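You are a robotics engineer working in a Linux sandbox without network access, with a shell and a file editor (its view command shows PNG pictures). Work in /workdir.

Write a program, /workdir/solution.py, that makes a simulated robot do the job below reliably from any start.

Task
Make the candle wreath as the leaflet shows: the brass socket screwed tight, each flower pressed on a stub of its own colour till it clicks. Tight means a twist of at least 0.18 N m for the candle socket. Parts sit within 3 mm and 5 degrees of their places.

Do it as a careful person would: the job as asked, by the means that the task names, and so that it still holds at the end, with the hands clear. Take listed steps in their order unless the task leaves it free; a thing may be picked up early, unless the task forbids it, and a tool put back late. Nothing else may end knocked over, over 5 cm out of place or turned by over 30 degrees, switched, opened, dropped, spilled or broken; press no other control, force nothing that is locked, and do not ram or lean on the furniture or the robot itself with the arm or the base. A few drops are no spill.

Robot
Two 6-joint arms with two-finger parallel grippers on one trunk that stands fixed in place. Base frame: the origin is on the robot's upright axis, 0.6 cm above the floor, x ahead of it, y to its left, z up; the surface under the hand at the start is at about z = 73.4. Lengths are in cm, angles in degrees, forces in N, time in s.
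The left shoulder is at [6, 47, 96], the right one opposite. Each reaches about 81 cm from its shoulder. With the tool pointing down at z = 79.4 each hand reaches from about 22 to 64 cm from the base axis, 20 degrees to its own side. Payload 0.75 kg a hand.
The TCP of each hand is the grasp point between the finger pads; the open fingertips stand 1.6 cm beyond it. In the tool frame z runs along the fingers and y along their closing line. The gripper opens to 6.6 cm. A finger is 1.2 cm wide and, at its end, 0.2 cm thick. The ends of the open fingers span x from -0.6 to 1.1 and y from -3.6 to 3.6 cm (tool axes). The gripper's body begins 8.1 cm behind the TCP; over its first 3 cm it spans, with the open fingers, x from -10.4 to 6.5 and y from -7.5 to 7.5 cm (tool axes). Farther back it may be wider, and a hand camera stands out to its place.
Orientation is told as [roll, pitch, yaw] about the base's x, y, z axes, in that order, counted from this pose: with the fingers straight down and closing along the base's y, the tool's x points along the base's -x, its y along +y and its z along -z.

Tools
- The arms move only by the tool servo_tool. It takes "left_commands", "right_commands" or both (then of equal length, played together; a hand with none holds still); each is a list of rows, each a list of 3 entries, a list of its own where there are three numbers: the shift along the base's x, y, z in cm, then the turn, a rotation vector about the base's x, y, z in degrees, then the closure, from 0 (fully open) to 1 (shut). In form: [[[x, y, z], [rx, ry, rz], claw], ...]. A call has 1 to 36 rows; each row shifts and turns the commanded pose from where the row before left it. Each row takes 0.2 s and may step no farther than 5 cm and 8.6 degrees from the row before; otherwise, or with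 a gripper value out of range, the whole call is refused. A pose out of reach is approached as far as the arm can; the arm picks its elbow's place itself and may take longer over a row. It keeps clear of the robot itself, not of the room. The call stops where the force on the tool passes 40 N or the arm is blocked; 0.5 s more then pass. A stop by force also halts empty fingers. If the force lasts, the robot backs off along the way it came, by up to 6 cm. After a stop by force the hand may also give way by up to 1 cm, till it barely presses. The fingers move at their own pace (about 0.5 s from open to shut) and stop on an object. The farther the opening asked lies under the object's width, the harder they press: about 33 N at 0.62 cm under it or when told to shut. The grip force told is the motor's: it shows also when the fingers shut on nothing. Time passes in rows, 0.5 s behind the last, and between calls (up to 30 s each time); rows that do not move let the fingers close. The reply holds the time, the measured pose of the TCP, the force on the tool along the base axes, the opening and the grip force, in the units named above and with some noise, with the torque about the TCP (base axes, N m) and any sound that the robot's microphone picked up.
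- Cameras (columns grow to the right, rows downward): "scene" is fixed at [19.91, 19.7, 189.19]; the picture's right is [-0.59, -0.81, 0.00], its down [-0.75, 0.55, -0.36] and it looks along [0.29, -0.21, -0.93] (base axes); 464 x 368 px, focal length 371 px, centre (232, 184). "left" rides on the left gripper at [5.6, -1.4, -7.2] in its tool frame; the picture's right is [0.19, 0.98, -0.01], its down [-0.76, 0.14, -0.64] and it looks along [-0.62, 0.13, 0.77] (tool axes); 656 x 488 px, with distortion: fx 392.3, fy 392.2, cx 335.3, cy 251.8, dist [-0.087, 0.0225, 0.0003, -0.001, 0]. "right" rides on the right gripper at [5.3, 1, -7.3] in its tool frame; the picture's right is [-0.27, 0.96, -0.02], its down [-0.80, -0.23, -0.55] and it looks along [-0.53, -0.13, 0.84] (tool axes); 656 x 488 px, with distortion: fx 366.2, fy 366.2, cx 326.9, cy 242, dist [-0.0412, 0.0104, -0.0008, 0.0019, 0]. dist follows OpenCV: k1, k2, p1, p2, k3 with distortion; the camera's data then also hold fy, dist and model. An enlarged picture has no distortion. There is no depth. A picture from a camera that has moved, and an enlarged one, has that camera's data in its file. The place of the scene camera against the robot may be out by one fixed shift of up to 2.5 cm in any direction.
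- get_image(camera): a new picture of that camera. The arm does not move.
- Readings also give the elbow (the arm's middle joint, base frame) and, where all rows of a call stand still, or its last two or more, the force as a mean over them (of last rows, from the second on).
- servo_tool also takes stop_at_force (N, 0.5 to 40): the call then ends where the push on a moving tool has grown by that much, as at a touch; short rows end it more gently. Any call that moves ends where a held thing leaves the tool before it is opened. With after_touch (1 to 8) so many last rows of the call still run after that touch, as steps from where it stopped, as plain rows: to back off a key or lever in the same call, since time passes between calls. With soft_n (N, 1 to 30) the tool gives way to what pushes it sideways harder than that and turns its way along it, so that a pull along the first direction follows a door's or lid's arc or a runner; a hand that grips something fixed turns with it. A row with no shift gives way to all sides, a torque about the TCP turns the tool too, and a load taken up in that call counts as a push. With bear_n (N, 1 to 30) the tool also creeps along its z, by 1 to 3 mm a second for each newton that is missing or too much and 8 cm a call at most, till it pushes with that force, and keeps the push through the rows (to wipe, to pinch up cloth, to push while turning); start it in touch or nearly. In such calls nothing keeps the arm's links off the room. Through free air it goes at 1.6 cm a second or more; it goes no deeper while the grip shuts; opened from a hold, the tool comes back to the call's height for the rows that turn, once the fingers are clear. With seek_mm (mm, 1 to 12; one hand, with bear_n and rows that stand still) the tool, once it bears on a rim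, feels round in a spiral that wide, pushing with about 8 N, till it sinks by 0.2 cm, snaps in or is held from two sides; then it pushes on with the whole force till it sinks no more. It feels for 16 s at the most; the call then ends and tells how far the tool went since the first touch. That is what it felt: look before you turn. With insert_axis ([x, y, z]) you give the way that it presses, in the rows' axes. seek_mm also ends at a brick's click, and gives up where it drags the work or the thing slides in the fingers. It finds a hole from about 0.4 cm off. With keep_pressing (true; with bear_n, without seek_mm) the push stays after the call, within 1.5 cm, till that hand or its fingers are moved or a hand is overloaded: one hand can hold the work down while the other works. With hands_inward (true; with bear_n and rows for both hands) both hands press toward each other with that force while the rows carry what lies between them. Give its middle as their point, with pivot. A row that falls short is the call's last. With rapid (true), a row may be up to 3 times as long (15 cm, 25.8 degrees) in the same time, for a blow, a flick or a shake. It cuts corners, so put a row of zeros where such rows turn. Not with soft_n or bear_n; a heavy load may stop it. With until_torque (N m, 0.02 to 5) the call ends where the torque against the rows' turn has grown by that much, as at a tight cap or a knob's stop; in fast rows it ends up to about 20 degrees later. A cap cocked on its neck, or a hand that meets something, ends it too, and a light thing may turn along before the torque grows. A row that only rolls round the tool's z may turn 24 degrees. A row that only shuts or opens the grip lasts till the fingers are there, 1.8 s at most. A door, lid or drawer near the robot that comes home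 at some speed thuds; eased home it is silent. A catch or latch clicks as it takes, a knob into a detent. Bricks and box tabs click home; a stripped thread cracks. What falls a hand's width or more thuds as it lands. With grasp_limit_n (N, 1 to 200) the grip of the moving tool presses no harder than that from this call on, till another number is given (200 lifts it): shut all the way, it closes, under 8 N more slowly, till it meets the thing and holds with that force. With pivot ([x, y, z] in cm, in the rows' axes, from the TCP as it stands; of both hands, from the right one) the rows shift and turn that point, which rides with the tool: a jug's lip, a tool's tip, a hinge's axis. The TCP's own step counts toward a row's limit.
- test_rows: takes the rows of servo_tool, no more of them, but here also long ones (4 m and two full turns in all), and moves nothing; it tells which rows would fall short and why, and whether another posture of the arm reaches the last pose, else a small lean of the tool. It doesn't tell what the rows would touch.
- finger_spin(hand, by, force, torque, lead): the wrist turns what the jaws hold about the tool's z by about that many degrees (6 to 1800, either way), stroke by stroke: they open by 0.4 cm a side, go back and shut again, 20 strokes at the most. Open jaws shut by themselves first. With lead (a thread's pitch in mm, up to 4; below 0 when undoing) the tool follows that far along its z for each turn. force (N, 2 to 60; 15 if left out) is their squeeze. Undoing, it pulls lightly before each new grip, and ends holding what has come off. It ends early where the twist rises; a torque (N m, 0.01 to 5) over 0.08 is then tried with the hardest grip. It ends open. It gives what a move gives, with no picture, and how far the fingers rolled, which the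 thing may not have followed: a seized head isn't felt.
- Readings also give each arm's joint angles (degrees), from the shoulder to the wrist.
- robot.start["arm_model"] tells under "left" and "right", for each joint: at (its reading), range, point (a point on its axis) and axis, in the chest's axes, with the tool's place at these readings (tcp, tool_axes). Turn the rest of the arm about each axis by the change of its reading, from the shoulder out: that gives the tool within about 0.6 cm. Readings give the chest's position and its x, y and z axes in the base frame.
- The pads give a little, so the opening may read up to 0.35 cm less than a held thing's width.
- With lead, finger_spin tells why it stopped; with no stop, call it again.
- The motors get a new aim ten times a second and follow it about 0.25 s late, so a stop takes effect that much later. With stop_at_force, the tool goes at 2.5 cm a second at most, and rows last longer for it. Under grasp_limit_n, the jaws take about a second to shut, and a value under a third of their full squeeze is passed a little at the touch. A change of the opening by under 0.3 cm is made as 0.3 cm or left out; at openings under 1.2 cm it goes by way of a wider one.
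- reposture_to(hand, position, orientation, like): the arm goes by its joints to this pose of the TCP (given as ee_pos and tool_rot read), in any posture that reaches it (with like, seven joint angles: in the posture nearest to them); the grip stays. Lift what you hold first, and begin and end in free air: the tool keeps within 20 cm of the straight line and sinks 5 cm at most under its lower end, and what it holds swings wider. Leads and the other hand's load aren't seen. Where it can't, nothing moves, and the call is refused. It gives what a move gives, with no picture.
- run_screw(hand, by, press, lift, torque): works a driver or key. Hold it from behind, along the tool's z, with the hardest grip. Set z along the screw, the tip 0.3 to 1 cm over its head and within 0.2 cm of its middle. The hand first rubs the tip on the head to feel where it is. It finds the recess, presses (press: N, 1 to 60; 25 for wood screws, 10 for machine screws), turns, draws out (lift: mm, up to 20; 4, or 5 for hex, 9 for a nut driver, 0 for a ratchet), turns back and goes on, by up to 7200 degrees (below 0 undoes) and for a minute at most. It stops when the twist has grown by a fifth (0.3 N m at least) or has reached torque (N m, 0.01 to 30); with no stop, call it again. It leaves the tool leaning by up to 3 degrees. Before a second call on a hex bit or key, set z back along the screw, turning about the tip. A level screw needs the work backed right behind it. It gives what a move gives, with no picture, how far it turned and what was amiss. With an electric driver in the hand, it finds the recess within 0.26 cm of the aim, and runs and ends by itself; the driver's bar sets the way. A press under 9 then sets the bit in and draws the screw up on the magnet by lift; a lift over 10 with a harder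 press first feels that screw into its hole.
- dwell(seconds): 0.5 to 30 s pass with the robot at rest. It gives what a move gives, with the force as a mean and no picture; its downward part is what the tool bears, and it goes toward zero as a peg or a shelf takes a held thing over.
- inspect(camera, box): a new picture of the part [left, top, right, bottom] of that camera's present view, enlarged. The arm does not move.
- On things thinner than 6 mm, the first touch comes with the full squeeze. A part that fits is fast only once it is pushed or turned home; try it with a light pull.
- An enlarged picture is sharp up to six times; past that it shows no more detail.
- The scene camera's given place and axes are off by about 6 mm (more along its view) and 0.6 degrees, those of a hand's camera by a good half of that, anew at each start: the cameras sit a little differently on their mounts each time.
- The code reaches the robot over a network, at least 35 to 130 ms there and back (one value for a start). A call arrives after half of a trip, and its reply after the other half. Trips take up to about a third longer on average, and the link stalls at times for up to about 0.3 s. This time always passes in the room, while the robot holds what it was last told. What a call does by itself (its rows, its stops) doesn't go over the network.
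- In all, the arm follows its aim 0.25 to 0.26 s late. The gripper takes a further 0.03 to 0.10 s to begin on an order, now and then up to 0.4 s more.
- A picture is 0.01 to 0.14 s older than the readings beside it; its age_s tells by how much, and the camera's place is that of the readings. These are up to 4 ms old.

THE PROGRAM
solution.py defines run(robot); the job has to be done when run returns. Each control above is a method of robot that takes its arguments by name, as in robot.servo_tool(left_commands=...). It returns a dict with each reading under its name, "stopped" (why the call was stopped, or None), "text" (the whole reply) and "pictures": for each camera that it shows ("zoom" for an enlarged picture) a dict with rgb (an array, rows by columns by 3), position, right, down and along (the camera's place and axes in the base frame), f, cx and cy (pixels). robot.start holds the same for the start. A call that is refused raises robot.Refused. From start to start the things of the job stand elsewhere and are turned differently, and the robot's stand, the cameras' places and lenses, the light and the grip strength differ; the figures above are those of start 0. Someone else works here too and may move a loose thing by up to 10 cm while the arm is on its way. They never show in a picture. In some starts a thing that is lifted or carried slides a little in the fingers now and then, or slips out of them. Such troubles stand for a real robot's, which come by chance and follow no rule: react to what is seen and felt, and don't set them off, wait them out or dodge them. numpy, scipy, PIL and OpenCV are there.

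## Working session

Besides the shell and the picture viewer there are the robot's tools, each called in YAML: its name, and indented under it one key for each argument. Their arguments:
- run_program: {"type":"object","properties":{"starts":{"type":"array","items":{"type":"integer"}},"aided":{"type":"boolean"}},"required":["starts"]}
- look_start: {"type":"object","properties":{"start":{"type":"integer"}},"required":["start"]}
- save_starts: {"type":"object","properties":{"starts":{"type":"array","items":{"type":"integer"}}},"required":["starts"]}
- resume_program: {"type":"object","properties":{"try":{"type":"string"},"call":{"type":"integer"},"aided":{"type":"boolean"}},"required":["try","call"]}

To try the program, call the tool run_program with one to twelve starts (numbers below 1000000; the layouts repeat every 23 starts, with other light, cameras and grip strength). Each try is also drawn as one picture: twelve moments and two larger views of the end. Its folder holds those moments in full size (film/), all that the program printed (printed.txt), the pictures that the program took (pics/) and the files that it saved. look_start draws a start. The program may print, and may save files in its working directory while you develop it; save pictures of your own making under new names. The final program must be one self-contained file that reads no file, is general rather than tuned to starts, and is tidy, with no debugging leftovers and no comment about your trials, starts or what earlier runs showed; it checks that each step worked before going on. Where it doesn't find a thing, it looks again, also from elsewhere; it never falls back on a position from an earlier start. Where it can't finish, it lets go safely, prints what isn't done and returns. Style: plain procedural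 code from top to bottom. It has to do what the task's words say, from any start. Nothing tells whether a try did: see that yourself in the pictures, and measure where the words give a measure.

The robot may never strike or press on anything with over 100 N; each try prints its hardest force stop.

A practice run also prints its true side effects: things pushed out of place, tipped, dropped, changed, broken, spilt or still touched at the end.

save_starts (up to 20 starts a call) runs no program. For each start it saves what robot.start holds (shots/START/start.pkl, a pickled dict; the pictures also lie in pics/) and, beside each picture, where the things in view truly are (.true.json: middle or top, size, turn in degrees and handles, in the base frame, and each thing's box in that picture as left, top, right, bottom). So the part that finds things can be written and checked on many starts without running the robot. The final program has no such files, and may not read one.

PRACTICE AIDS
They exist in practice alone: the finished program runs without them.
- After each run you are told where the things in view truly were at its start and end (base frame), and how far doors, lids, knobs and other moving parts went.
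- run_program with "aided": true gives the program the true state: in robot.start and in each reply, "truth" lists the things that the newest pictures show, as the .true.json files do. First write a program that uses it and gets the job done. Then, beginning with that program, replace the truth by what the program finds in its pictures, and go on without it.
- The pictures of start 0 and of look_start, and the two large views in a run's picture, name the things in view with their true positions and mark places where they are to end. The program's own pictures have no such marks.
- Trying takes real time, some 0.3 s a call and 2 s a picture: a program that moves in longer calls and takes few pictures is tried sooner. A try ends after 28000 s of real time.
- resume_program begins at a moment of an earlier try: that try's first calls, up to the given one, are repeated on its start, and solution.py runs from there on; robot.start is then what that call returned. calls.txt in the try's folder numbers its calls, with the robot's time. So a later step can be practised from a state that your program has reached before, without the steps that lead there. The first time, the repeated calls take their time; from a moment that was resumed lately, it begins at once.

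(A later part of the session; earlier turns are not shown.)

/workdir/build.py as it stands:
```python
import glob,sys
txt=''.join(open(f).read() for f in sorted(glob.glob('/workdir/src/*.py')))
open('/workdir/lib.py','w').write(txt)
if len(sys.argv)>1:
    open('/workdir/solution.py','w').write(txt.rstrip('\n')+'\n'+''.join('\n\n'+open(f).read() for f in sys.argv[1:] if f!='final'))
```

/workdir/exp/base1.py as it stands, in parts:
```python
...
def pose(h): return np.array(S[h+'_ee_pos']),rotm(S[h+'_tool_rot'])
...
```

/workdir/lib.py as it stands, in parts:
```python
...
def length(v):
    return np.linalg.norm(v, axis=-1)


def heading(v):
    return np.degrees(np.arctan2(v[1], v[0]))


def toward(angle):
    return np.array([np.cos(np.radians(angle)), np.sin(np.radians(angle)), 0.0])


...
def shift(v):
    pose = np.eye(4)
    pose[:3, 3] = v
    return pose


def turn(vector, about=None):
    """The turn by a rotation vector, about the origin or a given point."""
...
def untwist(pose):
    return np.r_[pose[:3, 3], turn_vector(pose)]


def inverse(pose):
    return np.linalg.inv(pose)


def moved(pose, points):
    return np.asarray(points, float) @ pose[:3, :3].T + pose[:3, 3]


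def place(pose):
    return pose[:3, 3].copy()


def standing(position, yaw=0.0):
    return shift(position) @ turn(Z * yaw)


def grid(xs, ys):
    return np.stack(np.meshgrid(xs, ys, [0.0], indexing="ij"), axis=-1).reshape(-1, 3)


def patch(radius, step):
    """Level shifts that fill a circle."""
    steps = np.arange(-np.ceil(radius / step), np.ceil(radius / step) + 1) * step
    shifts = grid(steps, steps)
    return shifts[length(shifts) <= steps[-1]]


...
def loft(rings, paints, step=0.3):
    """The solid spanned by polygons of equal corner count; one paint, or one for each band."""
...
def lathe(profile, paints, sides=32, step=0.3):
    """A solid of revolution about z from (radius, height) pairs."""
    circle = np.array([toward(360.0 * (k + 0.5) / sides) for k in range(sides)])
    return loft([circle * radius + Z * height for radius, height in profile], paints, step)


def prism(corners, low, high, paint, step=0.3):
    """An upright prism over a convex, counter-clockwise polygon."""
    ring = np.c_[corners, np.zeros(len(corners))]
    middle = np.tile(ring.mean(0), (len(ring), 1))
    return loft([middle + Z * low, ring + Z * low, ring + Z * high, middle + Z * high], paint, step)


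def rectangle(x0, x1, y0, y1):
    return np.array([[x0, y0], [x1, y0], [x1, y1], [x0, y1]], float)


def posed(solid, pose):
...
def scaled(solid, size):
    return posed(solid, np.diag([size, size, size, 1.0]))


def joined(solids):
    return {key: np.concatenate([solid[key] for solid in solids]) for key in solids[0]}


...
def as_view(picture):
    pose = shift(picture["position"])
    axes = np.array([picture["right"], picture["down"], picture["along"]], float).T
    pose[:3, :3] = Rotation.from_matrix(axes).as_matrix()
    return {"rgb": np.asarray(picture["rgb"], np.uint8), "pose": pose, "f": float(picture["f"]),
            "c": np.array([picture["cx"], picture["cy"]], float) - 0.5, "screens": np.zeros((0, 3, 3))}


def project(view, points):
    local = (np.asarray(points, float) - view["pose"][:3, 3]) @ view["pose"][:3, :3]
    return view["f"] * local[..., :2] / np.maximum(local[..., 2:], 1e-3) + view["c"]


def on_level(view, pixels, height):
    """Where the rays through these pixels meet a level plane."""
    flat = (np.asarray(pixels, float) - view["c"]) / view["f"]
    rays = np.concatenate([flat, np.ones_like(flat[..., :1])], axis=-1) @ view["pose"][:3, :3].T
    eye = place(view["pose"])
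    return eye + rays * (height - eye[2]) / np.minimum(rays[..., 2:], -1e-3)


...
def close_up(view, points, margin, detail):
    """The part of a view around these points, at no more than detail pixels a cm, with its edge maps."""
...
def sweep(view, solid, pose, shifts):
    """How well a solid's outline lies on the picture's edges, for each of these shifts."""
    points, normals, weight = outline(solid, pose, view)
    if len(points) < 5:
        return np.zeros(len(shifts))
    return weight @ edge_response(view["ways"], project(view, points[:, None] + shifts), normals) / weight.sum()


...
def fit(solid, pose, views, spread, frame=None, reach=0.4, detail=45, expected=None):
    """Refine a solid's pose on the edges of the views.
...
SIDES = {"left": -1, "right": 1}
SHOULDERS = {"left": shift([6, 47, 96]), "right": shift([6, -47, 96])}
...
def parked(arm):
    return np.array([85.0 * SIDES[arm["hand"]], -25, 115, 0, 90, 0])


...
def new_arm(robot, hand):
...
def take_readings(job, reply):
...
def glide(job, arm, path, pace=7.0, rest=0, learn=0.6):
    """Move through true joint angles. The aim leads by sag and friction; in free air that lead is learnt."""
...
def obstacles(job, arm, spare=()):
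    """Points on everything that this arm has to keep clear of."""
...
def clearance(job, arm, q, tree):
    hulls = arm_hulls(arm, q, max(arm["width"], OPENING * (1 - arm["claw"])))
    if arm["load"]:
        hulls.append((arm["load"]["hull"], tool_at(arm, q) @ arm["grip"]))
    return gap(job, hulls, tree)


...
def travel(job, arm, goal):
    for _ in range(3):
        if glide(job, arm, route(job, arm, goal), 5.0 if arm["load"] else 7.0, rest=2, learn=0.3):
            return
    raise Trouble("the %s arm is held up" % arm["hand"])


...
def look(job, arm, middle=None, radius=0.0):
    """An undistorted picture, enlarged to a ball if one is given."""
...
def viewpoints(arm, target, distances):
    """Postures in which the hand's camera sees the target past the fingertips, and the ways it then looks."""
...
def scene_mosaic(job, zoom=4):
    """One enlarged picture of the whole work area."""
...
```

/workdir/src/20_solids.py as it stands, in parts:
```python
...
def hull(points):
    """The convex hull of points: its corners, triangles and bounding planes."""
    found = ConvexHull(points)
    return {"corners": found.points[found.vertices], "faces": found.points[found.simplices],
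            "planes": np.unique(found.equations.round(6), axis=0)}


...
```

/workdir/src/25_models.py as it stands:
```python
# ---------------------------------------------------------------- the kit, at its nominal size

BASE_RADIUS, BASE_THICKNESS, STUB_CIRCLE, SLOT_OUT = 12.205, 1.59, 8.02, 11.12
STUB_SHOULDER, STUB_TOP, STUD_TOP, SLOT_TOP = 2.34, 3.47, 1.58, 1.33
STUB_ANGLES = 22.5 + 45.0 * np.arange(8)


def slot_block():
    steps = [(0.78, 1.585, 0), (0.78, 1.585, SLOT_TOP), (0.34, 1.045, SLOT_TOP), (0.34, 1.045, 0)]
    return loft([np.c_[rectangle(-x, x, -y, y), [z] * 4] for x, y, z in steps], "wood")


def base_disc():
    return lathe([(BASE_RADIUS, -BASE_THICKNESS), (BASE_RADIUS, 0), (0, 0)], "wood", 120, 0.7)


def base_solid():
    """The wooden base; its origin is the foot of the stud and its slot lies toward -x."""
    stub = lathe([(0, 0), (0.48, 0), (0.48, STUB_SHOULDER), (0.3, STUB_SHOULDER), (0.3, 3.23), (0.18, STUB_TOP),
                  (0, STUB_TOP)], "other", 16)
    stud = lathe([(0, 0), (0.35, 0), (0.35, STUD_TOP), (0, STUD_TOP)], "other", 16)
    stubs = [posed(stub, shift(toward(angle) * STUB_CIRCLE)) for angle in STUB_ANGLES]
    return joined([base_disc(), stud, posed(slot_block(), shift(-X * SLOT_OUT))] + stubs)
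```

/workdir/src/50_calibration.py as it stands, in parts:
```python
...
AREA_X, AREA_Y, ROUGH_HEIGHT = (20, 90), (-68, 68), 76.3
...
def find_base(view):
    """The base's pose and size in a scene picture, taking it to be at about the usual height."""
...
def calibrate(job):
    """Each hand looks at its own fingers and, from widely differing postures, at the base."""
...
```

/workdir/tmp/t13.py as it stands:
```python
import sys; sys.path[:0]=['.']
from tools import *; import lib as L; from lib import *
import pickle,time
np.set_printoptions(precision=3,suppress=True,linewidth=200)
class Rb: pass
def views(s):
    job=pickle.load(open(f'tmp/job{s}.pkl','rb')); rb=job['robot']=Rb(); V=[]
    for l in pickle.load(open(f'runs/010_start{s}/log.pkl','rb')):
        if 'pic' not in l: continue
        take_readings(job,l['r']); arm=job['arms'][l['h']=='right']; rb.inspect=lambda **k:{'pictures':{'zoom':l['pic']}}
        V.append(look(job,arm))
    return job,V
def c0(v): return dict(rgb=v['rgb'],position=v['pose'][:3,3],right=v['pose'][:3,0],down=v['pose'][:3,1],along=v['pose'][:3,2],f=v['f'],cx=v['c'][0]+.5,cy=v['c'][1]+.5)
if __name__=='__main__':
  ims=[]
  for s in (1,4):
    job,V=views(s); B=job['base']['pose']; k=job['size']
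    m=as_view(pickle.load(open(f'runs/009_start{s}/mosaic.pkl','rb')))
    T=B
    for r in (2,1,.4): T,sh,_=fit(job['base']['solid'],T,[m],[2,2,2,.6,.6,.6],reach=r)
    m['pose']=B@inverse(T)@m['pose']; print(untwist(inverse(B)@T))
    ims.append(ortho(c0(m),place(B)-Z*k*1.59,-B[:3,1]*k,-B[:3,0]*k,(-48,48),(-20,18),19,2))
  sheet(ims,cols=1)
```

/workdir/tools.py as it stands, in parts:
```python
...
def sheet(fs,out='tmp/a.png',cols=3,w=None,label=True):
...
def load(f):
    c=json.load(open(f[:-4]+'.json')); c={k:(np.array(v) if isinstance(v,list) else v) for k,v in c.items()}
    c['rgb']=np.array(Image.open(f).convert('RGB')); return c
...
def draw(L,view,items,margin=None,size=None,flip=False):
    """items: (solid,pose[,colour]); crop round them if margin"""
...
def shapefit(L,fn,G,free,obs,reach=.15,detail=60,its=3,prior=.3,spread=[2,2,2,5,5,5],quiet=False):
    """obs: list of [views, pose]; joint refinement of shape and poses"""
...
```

View /workdir/tmp/a.png

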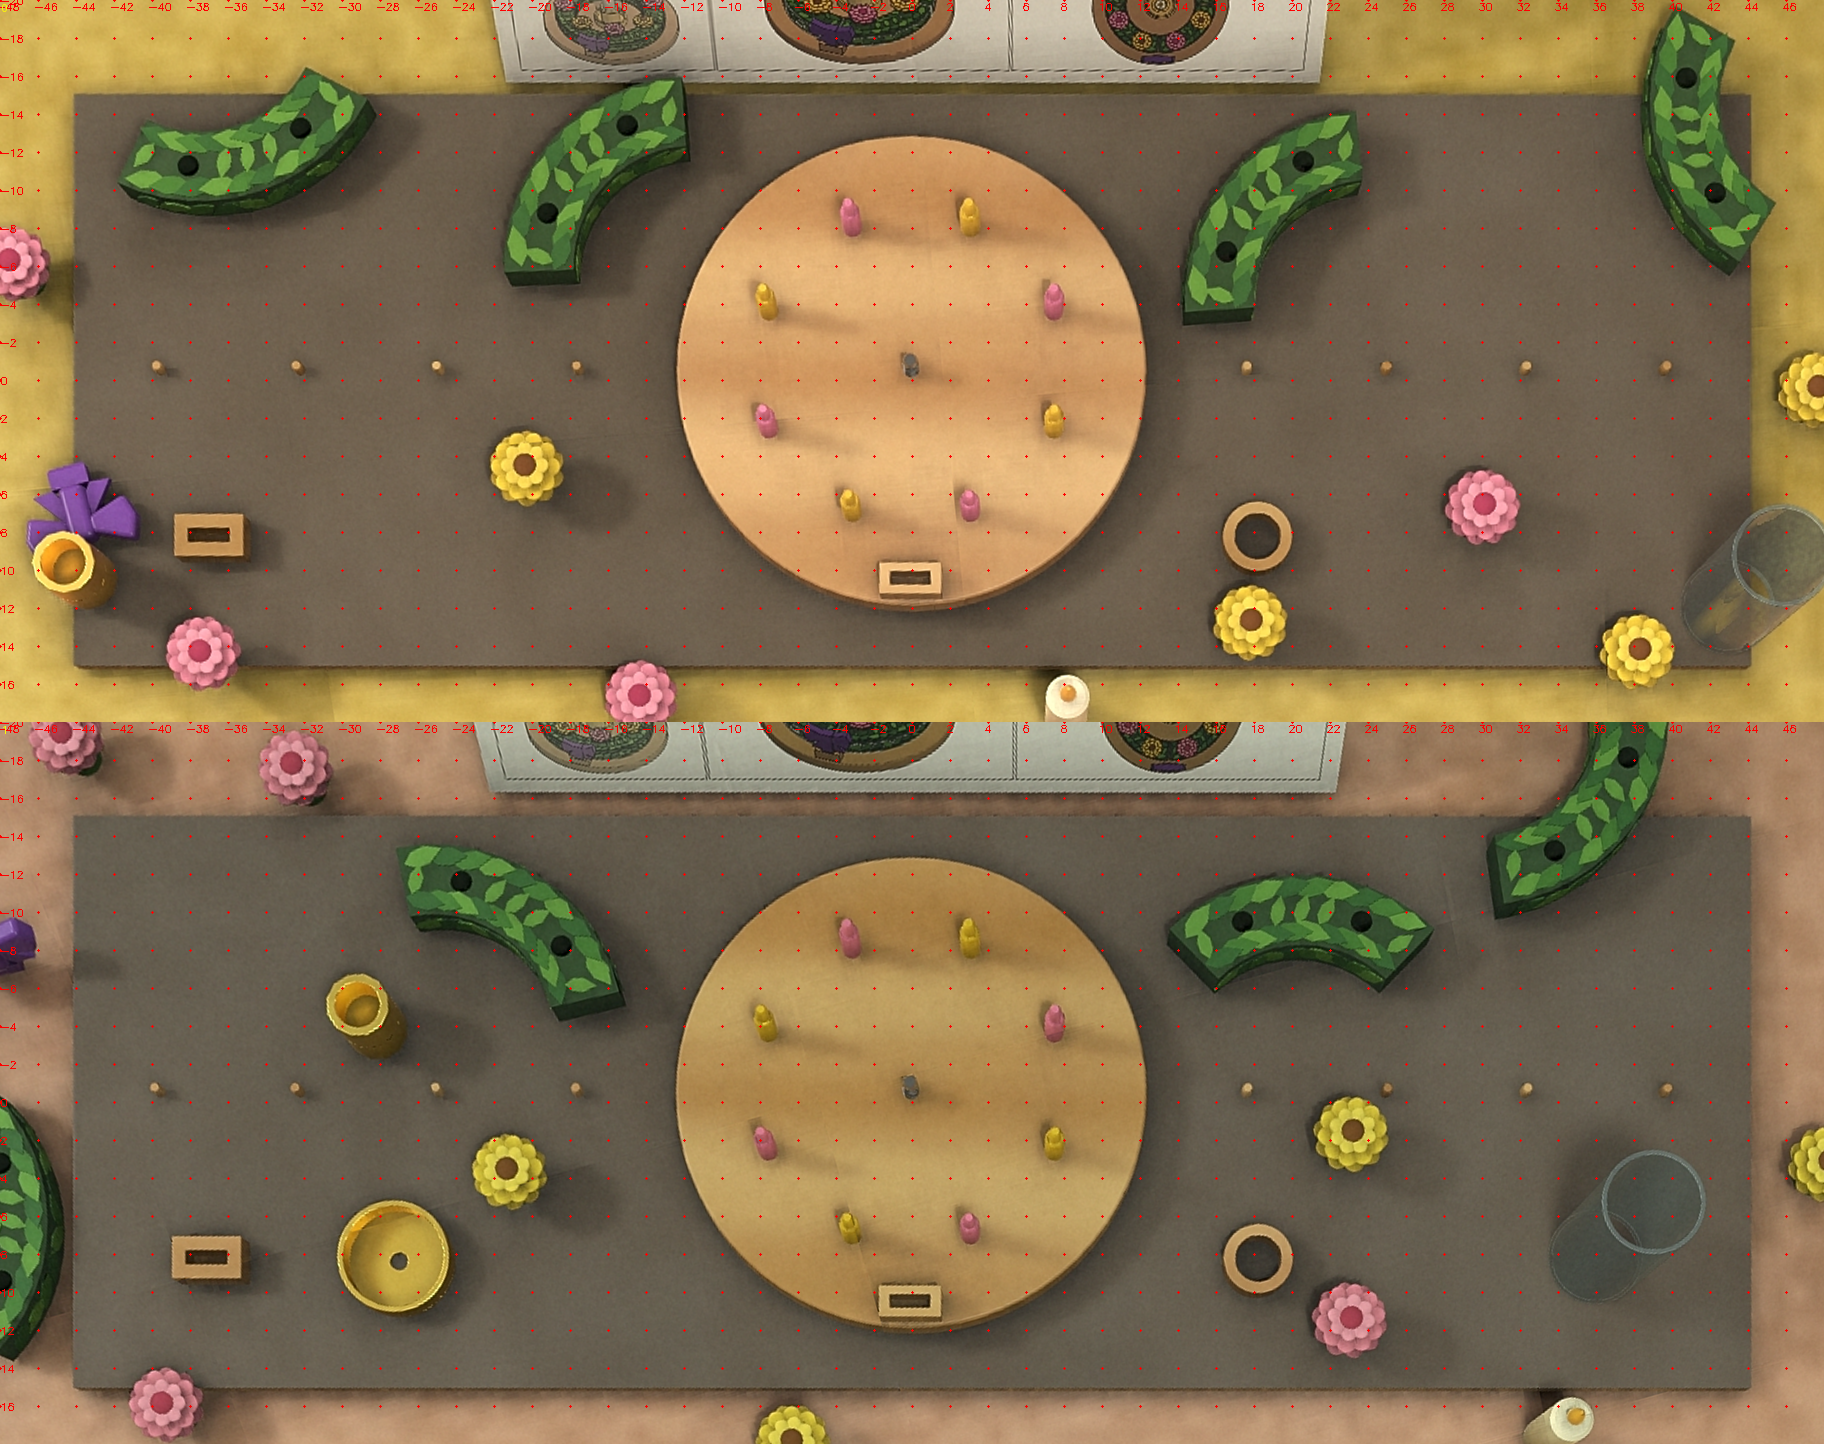

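```bash
cd /workdir && cat > tmp/t14.py <<'EOF'
import sys; sys.path[:0]=['.','tmp']
from t13 import *
G=dict(hx=15.,hy=44.1,th=1.05,px=.4,p0=17.45,dp=7.28,pr=.2,ph=.9,cx=-8.6,cy=-18.,ro=1.8,ri=1.2,ch=1.,sx=-8.6,sy=36.4,a=1.8,b=1.05,c=1.1,d=.4,sh=1.3,z=1.59)
def board(G):
    g=type('g',(),G)
    peg=lathe([(g.pr,0),(g.pr,g.ph),(0,g.ph)],'wood',12)
    cup=lathe([(g.ro,0),(g.ro,g.ch),(g.ri,g.ch),(g.ri,0)],'wood')
    blk=loft([np.c_[rectangle(-x,x,-y,y),[z]*4] for x,y,z in [(g.b,g.a,0),(g.b,g.a,g.sh),(g.d,g.c,g.sh),(g.d,g.c,0)]],'wood')
    return posed(joined([prism(rectangle(-g.hx,g.hx,-g.hy,g.hy),-g.th,0,'other',1.),posed(cup,shift([g.cx,g.cy,0])),posed(blk,shift([g.sx,g.sy,0]))]+[posed(peg,shift([g.px,s*(g.p0+k*g.dp),0])) for s in (-1,1) for k in range(4)]),shift(-Z*g.z))
H=dict(w=20.9,x0=16.3,z0=-2.5,x1=27.,z1=25.,y=0.)
def leaf(G):
    g=type('g',(),G); r=np.array([[g.x0,g.y-g.w,g.z0],[g.x1,g.y-g.w,g.z1],[g.x1,g.y+g.w,g.z1],[g.x0,g.y+g.w,g.z0]]); m=np.tile(r.mean(0),(4,1))
    return loft([m+X*.05,r+X*.05,r,m],'other',1.)
ims=[]
for s in (1,4,8):
    job,V=views(s); B=job['base']['pose']; k=job['size']
    obs=[[V[::2],B]]; G2=G
    for r in (.4,.15): G2=shapefit(L,lambda g:scaled(board(g),k),G2,list(G),obs,reach=r,its=2,spread=[0]*6,quiet=True)
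    print({a:round(float(b),2) for a,b in G2.items()})
    m=as_view(pickle.load(open(f'runs/009_start{s}/mosaic.pkl','rb'))); T=B; S=joined([job['base']['solid'],scaled(board(G2),k)])
    for r in (2,1,.4): T,sh,_=fit(S,T,[m],[2,2,2,.6,.6,.6],reach=r)
    m['pose']=B@inverse(T)@m['pose']; print(untwist(inverse(B)@T),sh)
    best=max(((np.mean([sweep(c,leaf(dict(H,x1=16.3+l*np.sin(a),z1=-2.5+l*np.cos(a))),B,patch(1,.5)) for c in cs],0).max(),l,a) for cs in [[close_up(v,moved(B,leaf(H)['skin']),10,3) for v in V[::16]+[m]*2]] for l in np.arange(26,34,1.) for a in np.radians(np.arange(10,45,2.))))
    print(best); _,l,a=best; H2=dict(H,x1=16.3+l*np.sin(a),z1=-2.5+l*np.cos(a)); obs=[[V[::4]+[m]*5,B]]
    for r in (1,.4): H2=shapefit(L,leaf,H2,list(H),obs,reach=r,its=2,spread=[0]*6,quiet=True,prior=1,detail=12)
    print({a:round(float(b),2) for a,b in H2.items()})
    ims.append(draw(L,V[10],[(scaled(board(G2),k),B),(leaf(H2),B)]))
sheet(ims)
EOF
python3 tmp/t14.py
```

```text
{'hx': 15.03, 'hy': 43.95, 'th': 0.97, 'px': 0.5, 'p0': 17.55, 'dp': 7.3, 'pr': 0.29, 'ph': 0.8, 'cx': -8.51, 'cy': -18.05, 'ro': 1.81, 'ri': 1.19, 'ch': 1.19, 'sx': -8.52, 'sy': 36.65, 'a': 1.91, 'b': 1.12, 'c': 1.91, 'd': 1.15, 'sh': 1.34, 'z': 1.56}
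[-1.54   0.742  1.109  0.38   0.322  0.254] [0.768]
(np.float64(0.7578176794821934), np.float64(30.0), np.float64(0.4886921905584123))
{'w': 21.09, 'x0': 15.56, 'z0': -2.04, 'x1': 30.77, 'z1': 23.99, 'y': -0.01}
{'hx': 15.03, 'hy': 43.95, 'th': 1.09, 'px': 0.48, 'p0': 17.54, 'dp': 7.3, 'pr': 0.28, 'ph': 0.8, 'cx': -8.52, 'cy': -18.05, 'ro': 1.8, 'ri': 1.19, 'ch': 1.17, 'sx': -8.51, 'sy': 36.45, 'a': 1.83, 'b': 1.09, 'c': 1.11, 'd': 0.36, 'sh': 1.48, 'z': 1.53}
[-1.127 -0.365  0.788  0.349  0.053  0.169] [0.801]
(np.float64(0.844526233748349), np.float64(30.0), np.float64(0.4886921905584123))
{'w': 21.09, 'x0': 15.56, 'z0': -1.97, 'x1': 30.77, 'z1': 24.1, 'y': -0.01}
{'hx': 15.05, 'hy': 44.02, 'th': 0.83, 'px': 0.49, 'p0': 17.54, 'dp': 7.31, 'pr': 0.28, 'ph': 0.77, 'cx': -8.52, 'cy': -18.05, 'ro': 1.8, 'ri': 1.19, 'ch': 1.15, 'sx': -8.49, 'sy': 36.5, 'a': 1.79, 'b': 1.1, 'c': 1.11, 'd': 0.39, 'sh': 1.39, 'z': 1.52}
[-1.155  0.764  0.214  0.338  0.362  0.246] [0.797]
(np.float64(0.752082606663457), np.float64(31.0), np.float64(0.4886921905584123))
{'w': 21.1, 'x0': 15.93, 'z0': -2.07, 'x1': 31.1, 'z1': 23.95, 'y': 0.15}
```

View /workdir/tmp/a.png

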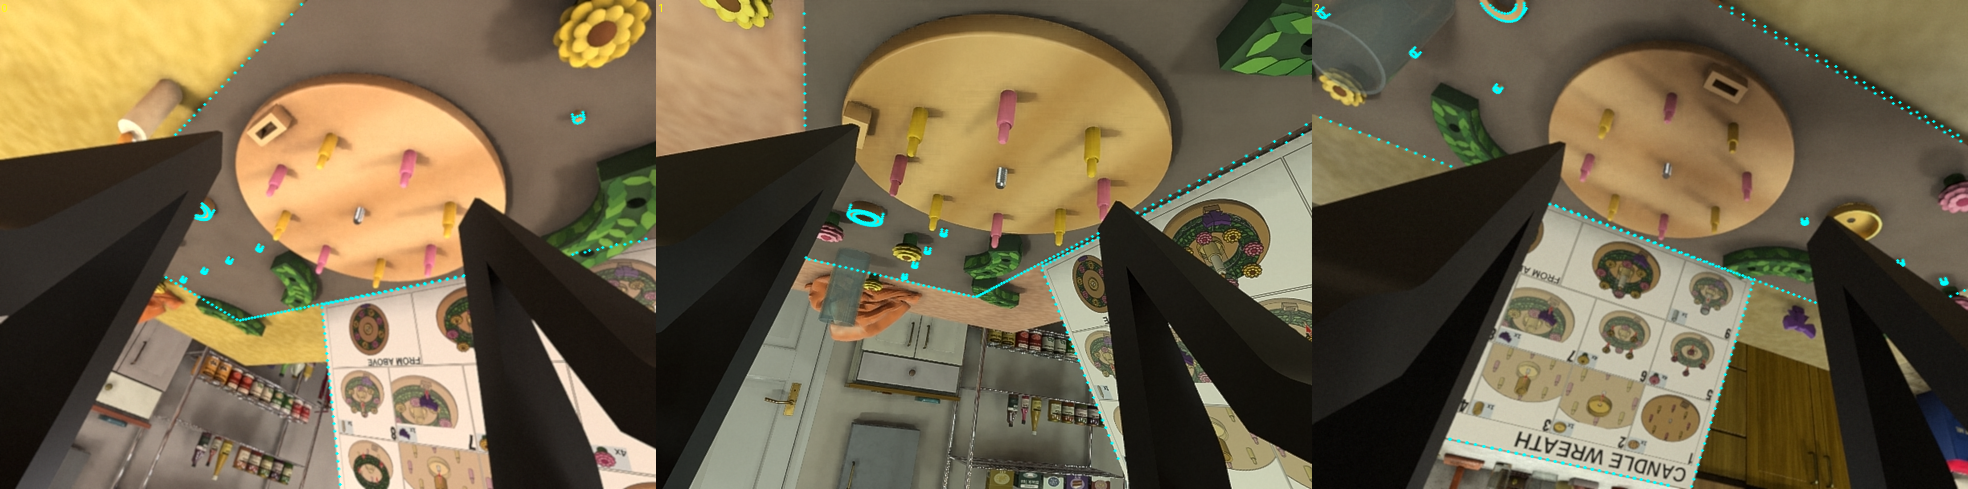

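```bash
cd /workdir && sed -i 's/12.205, 1.59, 8.02/12.205, 1.54, 8.02/' src/25_models.py && python3 - <<'EOF'
p='src/25_models.py'; s=open(p).read()
a=s.index('def slot_block'); b=s.index('def base_disc')
s=s[:a]+'''def slot_block(x, y, height):
    steps = [(x, y, 0), (x, y, height), (0.34, 1.045, height), (0.34, 1.045, 0)]
    return loft([np.c_[rectangle(-x, x, -y, y), [z] * 4] for x, y, z in steps], "wood")


'''+s[b:]
s=s.replace("slot_block(), shift","slot_block(0.78, 1.585, SLOT_TOP), shift")
s=s.replace("STUB_ANGLES = 22.5 + 45.0 * np.arange(8)\n","STUB_ANGLES = 22.5 + 45.0 * np.arange(8)\nBOARD_HALF, BOARD_THICKNESS = np.array([15.03, 43.97]), 1.04\n")
s+='''def board_fittings():
    peg = lathe([(0.28, 0), (0.28, 0.8), (0, 0.8)], "wood", 12)
    cup = lathe([(1.8, 0), (1.8, 1.17), (1.19, 1.17), (1.19, 0)], "wood")
    pegs = [posed(peg, shift([0.49, side * (17.54 + 7.3 * k), 0])) for side in (-1, 1) for k in range(4)]
    return joined(pegs + [posed(cup, shift([-8.52, -18.05, 0])), posed(slot_block(1.1, 1.8, 1.42), shift([-8.5, 36.5, 0]))])


def board_solid():
    """The work board with its pegs and holders; its origin is the middle of its top."""
    x, y = BOARD_HALF
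    return joined([prism(rectangle(-x, x, -y, y), -BOARD_THICKNESS, 0, "other", 1.0), board_fittings()])


def leaflet_solid():
    """The leaflet, leaning back behind the board, in the board's frame."""
    card = prism(rectangle(0, 0.4, -21.1, 21.1), 0, 30.2, "other", 0.7)
    return posed(card, shift([15.6, 0, -0.5]) @ turn(Y * 30.3))


'''
open(p,'w').write(s)
EOF
cat >> src/50_calibration.py <<'EOF'
def new_thing(kind, solid, pose):
    return {"kind": kind, "solid": solid, "pose": pose, "hull": hull(outermost(solid["faces"].reshape(-1, 3)))}


def lay_out_board(job, pose):
    job["board"].update(new_thing("board", scaled(board_fittings(), job["size"]), pose))
    job["leaflet"].update(new_thing("leaflet", leaflet_solid(), pose))


def begin(robot):
    """Fold the arms away, find the base and bring both arms and all cameras into one frame."""
    job = {"robot": robot, "arms": [new_arm(robot, hand) for hand in SIDES], "board": {}, "leaflet": {},
           "scene": as_view(robot.start["pictures"]["scene"]), "base": {"pose": shift(Z * ROUGH_HEIGHT)},
           "clutter": np.zeros((0, 3))}
    job["things"] = [job["base"], job["board"], job["leaflet"]]
    take_readings(job, robot.start)
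    for arm in job["arms"]:
        glide(job, arm, [arm["q"] - [0, 10, 0, 0, 0, 0], parked(arm)], rest=2)
    mosaic = scene_mosaic(job)
    pose, job["size"] = find_base(mosaic)
    job["base"].update(new_thing("base", scaled(base_solid(), job["size"]), pose))
    lay_out_board(job, pose @ shift(-Z * BASE_THICKNESS * job["size"]))
    job["clutter"] = grid(np.arange(*AREA_X), np.arange(*AREA_Y)) + Z * (ROUGH_HEIGHT + 11)
    calibrate(job)
    job["clutter"] = np.zeros((0, 3))
    down = shift(-Z * BASE_THICKNESS * job["size"])
    lay_out_board(job, job["base"]["pose"] @ down)
    whole = joined([job["base"]["solid"], posed(scaled(board_solid(), job["size"]), down)])
    seen = standing(on_level(mosaic, project(mosaic, place(pose)), job["base"]["pose"][2, 3]), heading(pose[:3, 0]))
    for reach in (1.0, 0.4):
        seen = fit(whole, seen, [mosaic], [2, 2, 2, 0.5, 0.5, 0.5], reach=reach, expected=job["base"]["pose"])[0]
    mosaic["pose"] = job["scene"]["pose"] = job["base"]["pose"] @ inverse(seen) @ mosaic["pose"]
    return job, mosaic


EOF
cat >> src/20_solids.py <<'EOF'
def outermost(points):
    """A few points that span nearly the same hull as all of them."""
    ways = [toward(angle) * np.cos(rise) + Z * np.sin(rise) for angle in range(0, 360, 30) for rise in (-1.2, -0.3, 0.3, 1.2)]
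    return points[np.unique((points @ np.transpose(ways)).argmax(0))]


EOF
cat > exp/e14.py <<'EOF'
def run(robot):
    import pickle,time
    np.set_printoptions(precision=3,suppress=True,linewidth=200)
    job,mosaic=begin(robot); print(untwist(job['base']['pose']),job['size'],job['reply']['t'])
    for a in job['arms']: print('   ',a['zero'],untwist(inverse(a['told_eye'])@a['eye']),untwist(inverse(SHOULDERS[a['hand']])@a['mount']),a['lead'])
    truth=robot.get_image(camera='scene')['truth']; truth=truth['things'] if isinstance(truth,dict) and 'things' in truth else truth
    print(str(truth)[:600])
    for t in truth:
        s=np.array(t['size'])/2; job['things'].append(new_thing(t['name'],prism(rectangle(-s[0],s[0],-s[1],s[1]),-s[2],s[2],'other'),standing(t['centre'],t['yaw'])))
    B=job['base']['pose']; todo=[]
    def far(p): return min(length((p-place(S))[:2]) for S in SHOULDERS.values())
    for name in sorted({t['name'] for t in truth}):
        t=min([t for t in truth if t['name']==name],key=lambda t:abs(far(np.array(t['centre']))-52)-t['tilt']); todo.append((name,np.array(t['centre']),max(t['size'])*.65+.5))
    if abs(B[1,3]+11.2)<.7: todo.append(('socket',moved(B,np.array([3.8,28.2,.4])*job['size']),3.2))
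    out=[]
    for arm in job['arms']:
        for name,c,rad in todo:
            if (c[1]>0)!=(arm['hand']=='left'): continue
            Q,W=viewpoints(arm,c,(rad*1.5+12,rad*1.5+17)); tree=obstacles(job,arm); ap=np.ones(len(Q))*3+W[:,2]*.1; ch=[]
            for _ in range(400):
                i=ap.argmax()
                if clearance(job,arm,Q[i],tree)>=2.2: ch.append(Q[i]); ap=np.minimum(ap,length(W-W[i]))
                ap[i]=0
                if len(ch)==7: break
            while ch:
                q=ch.pop(np.argmin([np.abs(q-arm['q']).max() for q in ch])); travel(job,arm,q); out.append((name,c,look(job,arm,c,rad)))
            print(name,arm['q']-q,arm['lead'])
        travel(job,arm,parked(arm))
    pickle.dump((dict(job,robot=None),mosaic,truth,out),open('close.pkl','wb'))
EOF
python3 build.py exp/e14.py; cat shots/1/pics/000_scene.true.json | head -c 700
```

```text
{"time_s": 0.0, "things": [{"name": "leafy arc", "centre": [77.5, 39.7, 76.8], "size": [13.4, 5.3, 2.2], "yaw": 103.0, "tilt": 0, "foot_top_z": [75.7, 77.9], "box": [94, 120, 140, 142]}, {"name": "leafy arc", "centre": [74.2, 22.3, 76.8], "size": [13.4, 5.3, 2.2], "yaw": -48.0, "tilt": 0, "foot_top_z": [75.7, 77.9], "box": [158, 127, 193, 159]}, {"name": "leafy arc", "centre": [69.0, -11.7, 76.8], "size": [13.4, 5.3, 2.2], "yaw": -46.0, "tilt": 0, "foot_top_z": [75.7, 77.9], "box": [275, 142, 308, 175]}, {"name": "leafy arc", "centre": [70.7, -34.2, 76.8], "size": [13.4, 5.3, 2.2], "yaw": 9.0, "tilt": 0, "foot_top_z": [75.7, 77.9], "box": [356, 131, 380, 175]}, {"name": "brass drip ring", "c
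```

run_program:
  starts: [4,7,6]
  aided: true

```text
start 4: the program ran to its end; ended at 383 s after 176 calls; force stops 0; side effects: none; picture: runs/014_start4/film.png
truly, at the start (base frame, cm): leafy arc middle [47.9, 34.1, 75.9], turned 180.0 degrees; leafy arc middle [61.9, 8.6, 77.0], turned -124.0 degrees; leafy arc middle [60.9, -29.9, 77.0], turned -91.0 degrees; leafy arc middle [66.8, -43.9, 77.0], turned 141.0 degrees; brass drip ring middle [45.8, 14.6, 76.5], turned -29.0 degrees; battery candle middle [36.4, -42.0, 78.6], turned 36.0 degrees; clear chimney middle [45.2, -44.4, 80.9], turned 90.0 degrees; purple bow middle [61.0, 34.3, 77.1], turned -79.0 degrees; pink silk flower middle [41.7, -31.9, 77.4], turned 80.0 degrees; yellow silk flower middle [36.5, -4.7, 76.4], turned -54.0 degrees; pink silk flower middle [38.8, 25.8, 76.4], turned 0.0 degrees; yellow silk flower middle [50.8, -32.1, 77.4], turned 115.0 degrees; pink silk flower middle [71.4, 30.2, 76.4], turned -136.0 degrees; yellow silk flower middle [49.2, -55.5, 76.4], turned 63.0 degrees; pink silk flower middle [69.7, 19.0, 76.4], turned -22.0 degrees; yellow silk flower middle [49.6, 8.6, 77.4], turned -30.0 degrees
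truly, at the end (base frame, cm): leafy arc middle [47.9, 34.1, 75.9], turned 180.0 degrees; leafy arc middle [61.9, 8.6, 77.0], turned -124.0 degrees; leafy arc middle [60.9, -29.9, 77.0], turned -91.0 degrees; leafy arc middle [66.8, -43.9, 77.0], turned 141.0 degrees; brass drip ring middle [45.8, 14.6, 76.5], turned -29.0 degrees; battery candle middle [36.4, -42.0, 78.6], turned 36.0 degrees; clear chimney middle [45.2, -44.4, 80.9], turned 90.0 degrees; purple bow middle [61.0, 34.3, 77.1], turned -79.0 degrees; pink silk flower middle [41.7, -31.9, 77.4], turned 80.0 degrees; yellow silk flower middle [36.5, -4.7, 76.4], turned -54.0 degrees; pink silk flower middle [38.8, 25.8, 76.4], turned 0.0 degrees; yellow silk flower middle [50.8, -32.1, 77.4], turned 115.0 degrees; pink silk flower middle [71.4, 30.2, 76.4], turned -136.0 degrees; yellow silk flower middle [49.2, -55.5, 76.4], turned 63.0 degrees; pink silk flower middle [69.7, 19.0, 76.4], turned -22.0 degrees; yellow silk flower middle [49.6, 8.6, 77.4], turned -30.0 degrees
[ 53.417 -11.152  77.282   0.      0.     -1.173] 0.9446306034333688 115.4
    [-0.077  0.355 -0.419 -0.481 -0.35  -2.71 ] [ 0.07   0.007  0.259  0.049 -0.063 -0.047] [ 0.01  -0.101 -0.005  0.043 -0.106 -0.007] [ 0.169 -0.423 -1.179 -0.259  0.478  0.567]
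    [ 0.274  0.16   0.28  -2.097 -0.185  2.082] [-0.274 -0.065 -0.199  0.04  -0.089 -0.088] [-0.015  0.099 -0.005 -0.07  -0.182  0.024] [ 0.118 -0.821 -0.943 -0.163  0.762  0.101]
[{'name': 'leafy arc', 'centre': [47.9, 34.1, 75.9], 'size': [12.9, 5.0, 2.1], 'yaw': 180.0, 'tilt': 0, 'foot_top_z': [74.9, 77.0]}, {'name': 'leafy arc', 'centre': [61.9, 8.6, 77.0], 'size': [12.9, 5.0, 2.1], 'yaw': -124.0, 'tilt': 0, 'foot_top_z': [75.9, 78.0]}, {'name': 'leafy arc', 'centre': [60.9, -29.9, 77.0], 'size': [12.9, 5.0, 2.1], 'yaw': -91.0, 'tilt': 0, 'foot_top_z': [75.9, 78.0]}, {'name': 'leafy arc', 'centre': [66.8, -43.9, 77.0], 'size': [12.9, 5.0, 2.1], 'yaw': 141.0, 'tilt': 0, 'foot_top_z': [75.9, 78.0]}, {'name': 'brass drip ring', 'centre': [45.8, 14.6, 76.5], 'size': [5.
brass drip ring [ 0.195 -0.238  1.263  0.265 -1.125  0.717] [-0.035 -0.998 -0.923  0.039  0.494 -0.124]
pink silk flower [ 0.177  0.059 -0.33  -0.05   0.517  0.522] [-0.262 -1.305 -0.171  0.271 -0.029 -0.416]
purple bow [ 0.102 -0.048 -0.313 -0.589 -0.43  -0.017] [-0.097 -1.43  -0.191 -0.336  0.383  0.354]
socket [-0.113  0.052 -0.57  -0.845  0.196  0.448] [-0.093 -1.596 -0.04   0.394 -0.04  -0.302]
battery candle [ 0.096 -0.099 -0.045  0.058 -0.01   0.08 ] [ 0.015 -1.432  0.078 -0.269  0.492  0.19 ]
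clear chimney [-0.135  0.192  0.292  0.755 -0.069 -1.534] [ 0.136 -1.703 -0.141 -0.545  0.317  0.826]
leafy arc [-0.141 -0.778  1.765  0.281 -1.379 -0.254] [-0.037 -1.616 -0.426 -0.014  0.487 -0.212]
yellow silk flower [ 0.384 -1.006  0.403  0.007 -0.794 -0.123] [ 0.066 -1.744  0.135 -0.251  0.212  0.129]

start 7: the program ran to its end; ended at 341 s after 160 calls; force stops 0; side effects: none; picture: runs/014_start7/film.png
truly, at the start (base frame, cm): leafy arc middle [59.4, 27.1, 75.9], turned 85.0 degrees; leafy arc middle [60.4, 12.2, 75.9], turned 81.0 degrees; leafy arc middle [66.4, -23.3, 75.9], turned -52.0 degrees; leafy arc middle [76.5, -39.3, 74.8], turned -61.0 degrees; brass drip ring middle [45.5, 16.3, 75.4], turned -64.0 degrees; battery candle middle [38.6, -8.0, 77.5], turned 128.0 degrees; clear chimney middle [49.3, -41.0, 79.7], turned 124.0 degrees; purple bow middle [68.5, 32.9, 76.0], turned 1.0 degrees; pink silk flower middle [67.9, 24.6, 75.3], turned -72.0 degrees; yellow silk flower middle [53.0, -47.3, 76.3], turned -153.0 degrees; pink silk flower middle [39.7, 40.4, 75.3], turned 128.0 degrees; yellow silk flower middle [39.0, -21.5, 75.3], turned 118.0 degrees; pink silk flower middle [45.1, -47.6, 76.3], turned -168.0 degrees; yellow silk flower middle [39.0, -43.2, 75.3], turned -73.0 degrees; pink silk flower middle [51.0, 38.1, 75.3], turned -21.0 degrees; yellow silk flower middle [49.4, 7.8, 76.3], turned -63.0 degrees
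truly, at the end (base frame, cm): leafy arc middle [59.4, 27.1, 75.9], turned 85.0 degrees; leafy arc middle [60.4, 12.2, 75.9], turned 81.0 degrees; leafy arc middle [66.4, -23.3, 75.9], turned -52.0 degrees; leafy arc middle [76.5, -39.3, 74.8], turned -61.0 degrees; brass drip ring middle [45.5, 16.3, 75.4], turned -64.0 degrees; battery candle middle [38.6, -8.0, 77.5], turned 128.0 degrees; clear chimney middle [49.3, -41.0, 79.7], turned 124.0 degrees; purple bow middle [68.5, 32.9, 76.0], turned 1.0 degrees; pink silk flower middle [67.9, 24.6, 75.3], turned -72.0 degrees; yellow silk flower middle [53.0, -47.3, 76.3], turned -153.0 degrees; pink silk flower middle [39.7, 40.4, 75.3], turned 128.0 degrees; yellow silk flower middle [39.0, -21.5, 75.3], turned 118.0 degrees; pink silk flower middle [45.1, -47.6, 76.3], turned -168.0 degrees; yellow silk flower middle [39.0, -43.2, 75.3], turned -73.0 degrees; pink silk flower middle [51.0, 38.1, 75.3], turned -21.0 degrees; yellow silk flower middle [49.4, 7.8, 76.3], turned -63.0 degrees
[54.241 -9.321 76.278  0.     0.     5.394] 0.9324026660689758 115.5
    [-0.692  0.027 -0.218  0.714 -1.659  0.929] [ 0.282  0.07  -0.442 -0.054  0.144 -0.56 ] [-0.037 -0.197  0.03   0.013  0.127 -0.061] [-0.01  -0.57  -0.461  0.021  0.095 -0.082]
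    [ 0.161  0.189 -0.149 -2.768  1.196 -1.834] [ 0.064  0.158 -1.076 -0.201  0.321 -0.069] [ 0.022  0.2   -0.03  -0.206 -0.092  0.014] [-0.223 -0.625 -1.052  0.279  0.798 -0.418]
[{'name': 'leafy arc', 'centre': [59.4, 27.1, 75.9], 'size': [12.7, 5.0, 2.0], 'yaw': 85.0, 'tilt': 0, 'foot_top_z': [74.8, 76.9]}, {'name': 'leafy arc', 'centre': [60.4, 12.2, 75.9], 'size': [12.7, 5.0, 2.0], 'yaw': 81.0, 'tilt': 0, 'foot_top_z': [74.8, 76.9]}, {'name': 'leafy arc', 'centre': [66.4, -23.3, 75.9], 'size': [12.7, 5.0, 2.0], 'yaw': -52.0, 'tilt': 0, 'foot_top_z': [74.8, 76.9]}, {'name': 'leafy arc', 'centre': [76.5, -39.3, 74.8], 'size': [12.7, 5.0, 2.0], 'yaw': -61.0, 'tilt': 0, 'foot_top_z': [73.8, 75.9]}, {'name': 'brass drip ring', 'centre': [45.5, 16.3, 75.4], 'size': [5.4,
brass drip ring [-0.013 -0.454 -0.034  0.344 -0.215  0.108] [-0.172 -0.89  -0.71  -0.105  0.318 -0.212]
leafy arc [ 0.508  0.417 -0.685  0.294  0.749  0.269] [-0.262 -1.221 -0.823  0.186  0.125 -0.117]
pink silk flower [ 0.008 -0.183  0.3    0.778 -0.371 -0.746] [-0.001 -0.761 -0.63  -0.288  0.566  0.391]
purple bow [ 0.322  0.102  0.003 -0.247 -0.027  0.968] [-0.201 -1.221 -0.807  0.066  0.395 -0.273]
battery candle [ 0.108  0.641 -1.459 -0.815  0.695 -0.031] [-0.008 -1.2   -0.533  0.287  0.506  0.199]
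clear chimney [-0.176 -1.486  3.789 -0.892 -2.013 -1.874] [ 0.228 -0.89  -0.836 -0.197  0.728  0.493]
yellow silk flower [ 0.144  0.998 -1.778 -0.02   0.721  0.03 ] [-0.276 -1.387 -0.353  0.588  0.673 -0.47 ]

start 6: the program crashed; ended at 66 s after 36 calls; force stops 0; side effects: none; picture: runs/014_start6/film.png
truly, at the start (base frame, cm): leafy arc middle [69.4, 41.3, 76.6], turned 104.0 degrees; leafy arc middle [63.3, 19.1, 76.9], turned -104.0 degrees; leafy arc middle [64.4, -17.1, 76.9], turned -136.0 degrees; leafy arc middle [65.9, -42.0, 76.9], turned -164.0 degrees; brass drip ring middle [59.2, 49.4, 75.5], turned 157.0 degrees; battery candle middle [52.3, -48.8, 78.7], turned 131.0 degrees; clear chimney middle [43.2, -40.5, 80.9], turned 12.0 degrees; purple bow middle [58.3, 38.6, 76.5], turned -26.0 degrees; pink silk flower middle [37.7, 30.8, 76.4], turned -117.0 degrees; yellow silk flower middle [42.8, -20.6, 77.4], turned 95.0 degrees; pink silk flower middle [38.9, 23.2, 76.4], turned -142.0 degrees; yellow silk flower middle [36.7, -27.4, 76.4], turned -135.0 degrees; pink silk flower middle [50.4, -17.7, 77.4], turned -124.0 degrees; yellow silk flower middle [47.4, 22.5, 77.4], turned -131.0 degrees; pink silk flower middle [45.1, 47.7, 76.4], turned -102.0 degrees; yellow silk flower middle [53.1, -38.2, 77.4], turned -119.0 degrees
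truly, at the end (base frame, cm): leafy arc middle [69.4, 41.3, 76.6], turned 104.0 degrees; leafy arc middle [63.3, 19.1, 76.9], turned -104.0 degrees; leafy arc middle [64.4, -17.1, 76.9], turned -136.0 degrees; leafy arc middle [65.9, -42.0, 76.9], turned -164.0 degrees; brass drip ring middle [59.2, 49.4, 75.5], turned 157.0 degrees; battery candle middle [52.3, -48.8, 78.7], turned 131.0 degrees; clear chimney middle [43.2, -40.5, 80.9], turned 12.0 degrees; purple bow middle [58.3, 38.6, 76.5], turned -26.0 degrees; pink silk flower middle [37.7, 30.8, 76.4], turned -117.0 degrees; yellow silk flower middle [42.8, -20.6, 77.4], turned 95.0 degrees; pink silk flower middle [38.9, 23.2, 76.4], turned -142.0 degrees; yellow silk flower middle [36.7, -27.4, 76.4], turned -135.0 degrees; pink silk flower middle [50.4, -17.7, 77.4], turned -124.0 degrees; yellow silk flower middle [47.4, 22.5, 77.4], turned -131.0 degrees; pink silk flower middle [45.1, 47.7, 76.4], turned -102.0 degrees; yellow silk flower middle [53.1, -38.2, 77.4], turned -119.0 degrees
Traceback (most recent call last):
  File "solution.py", line 819, in run
    job,mosaic=begin(robot); print(untwist(job['base']['pose']),job['size'],job['reply']['t'])
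               ~~~~~^^^^^^^
  File "solution.py", line 804, in begin
    calibrate(job)
    ~~~~~~~~~^^^^^
  File "solution.py", line 769, in calibrate
    travel(job, arm, q)
    ~~~~~~^^^^^^^^^^^^^
  File "solution.py", line 623, in travel
    if glide(job, arm, route(job, arm, goal), 5.0 if arm["load"] else 7.0, rest=2, learn=0.3):
                       ~~~~~^^^^^^^^^^^^^^^^
  File "solution.py", line 618, in route
    raise Trouble("no free way for the %s arm" % arm["hand"])
<run_path>.Trouble: no free way for the right arm
```

```bash
cd /workdir && python3 - <<'EOF'
import pickle
from tools import *
job,m,truth,out=pickle.load(open('runs/014_start4/close.pkl','rb'))
def up(v):
    R=v['pose'][:3,:3]; a=np.degrees(np.arctan2(R[2,0],-R[2,1])); M=cv2.getRotationMatrix2D((328,244),a,1); M[:,2]-=[84,0]
    return cv2.warpAffine(v['rgb'],M,(488,488))
sheet([up(o[2]) for o in out],cols=7,w=270)
EOF
```

```text
(no output)
```

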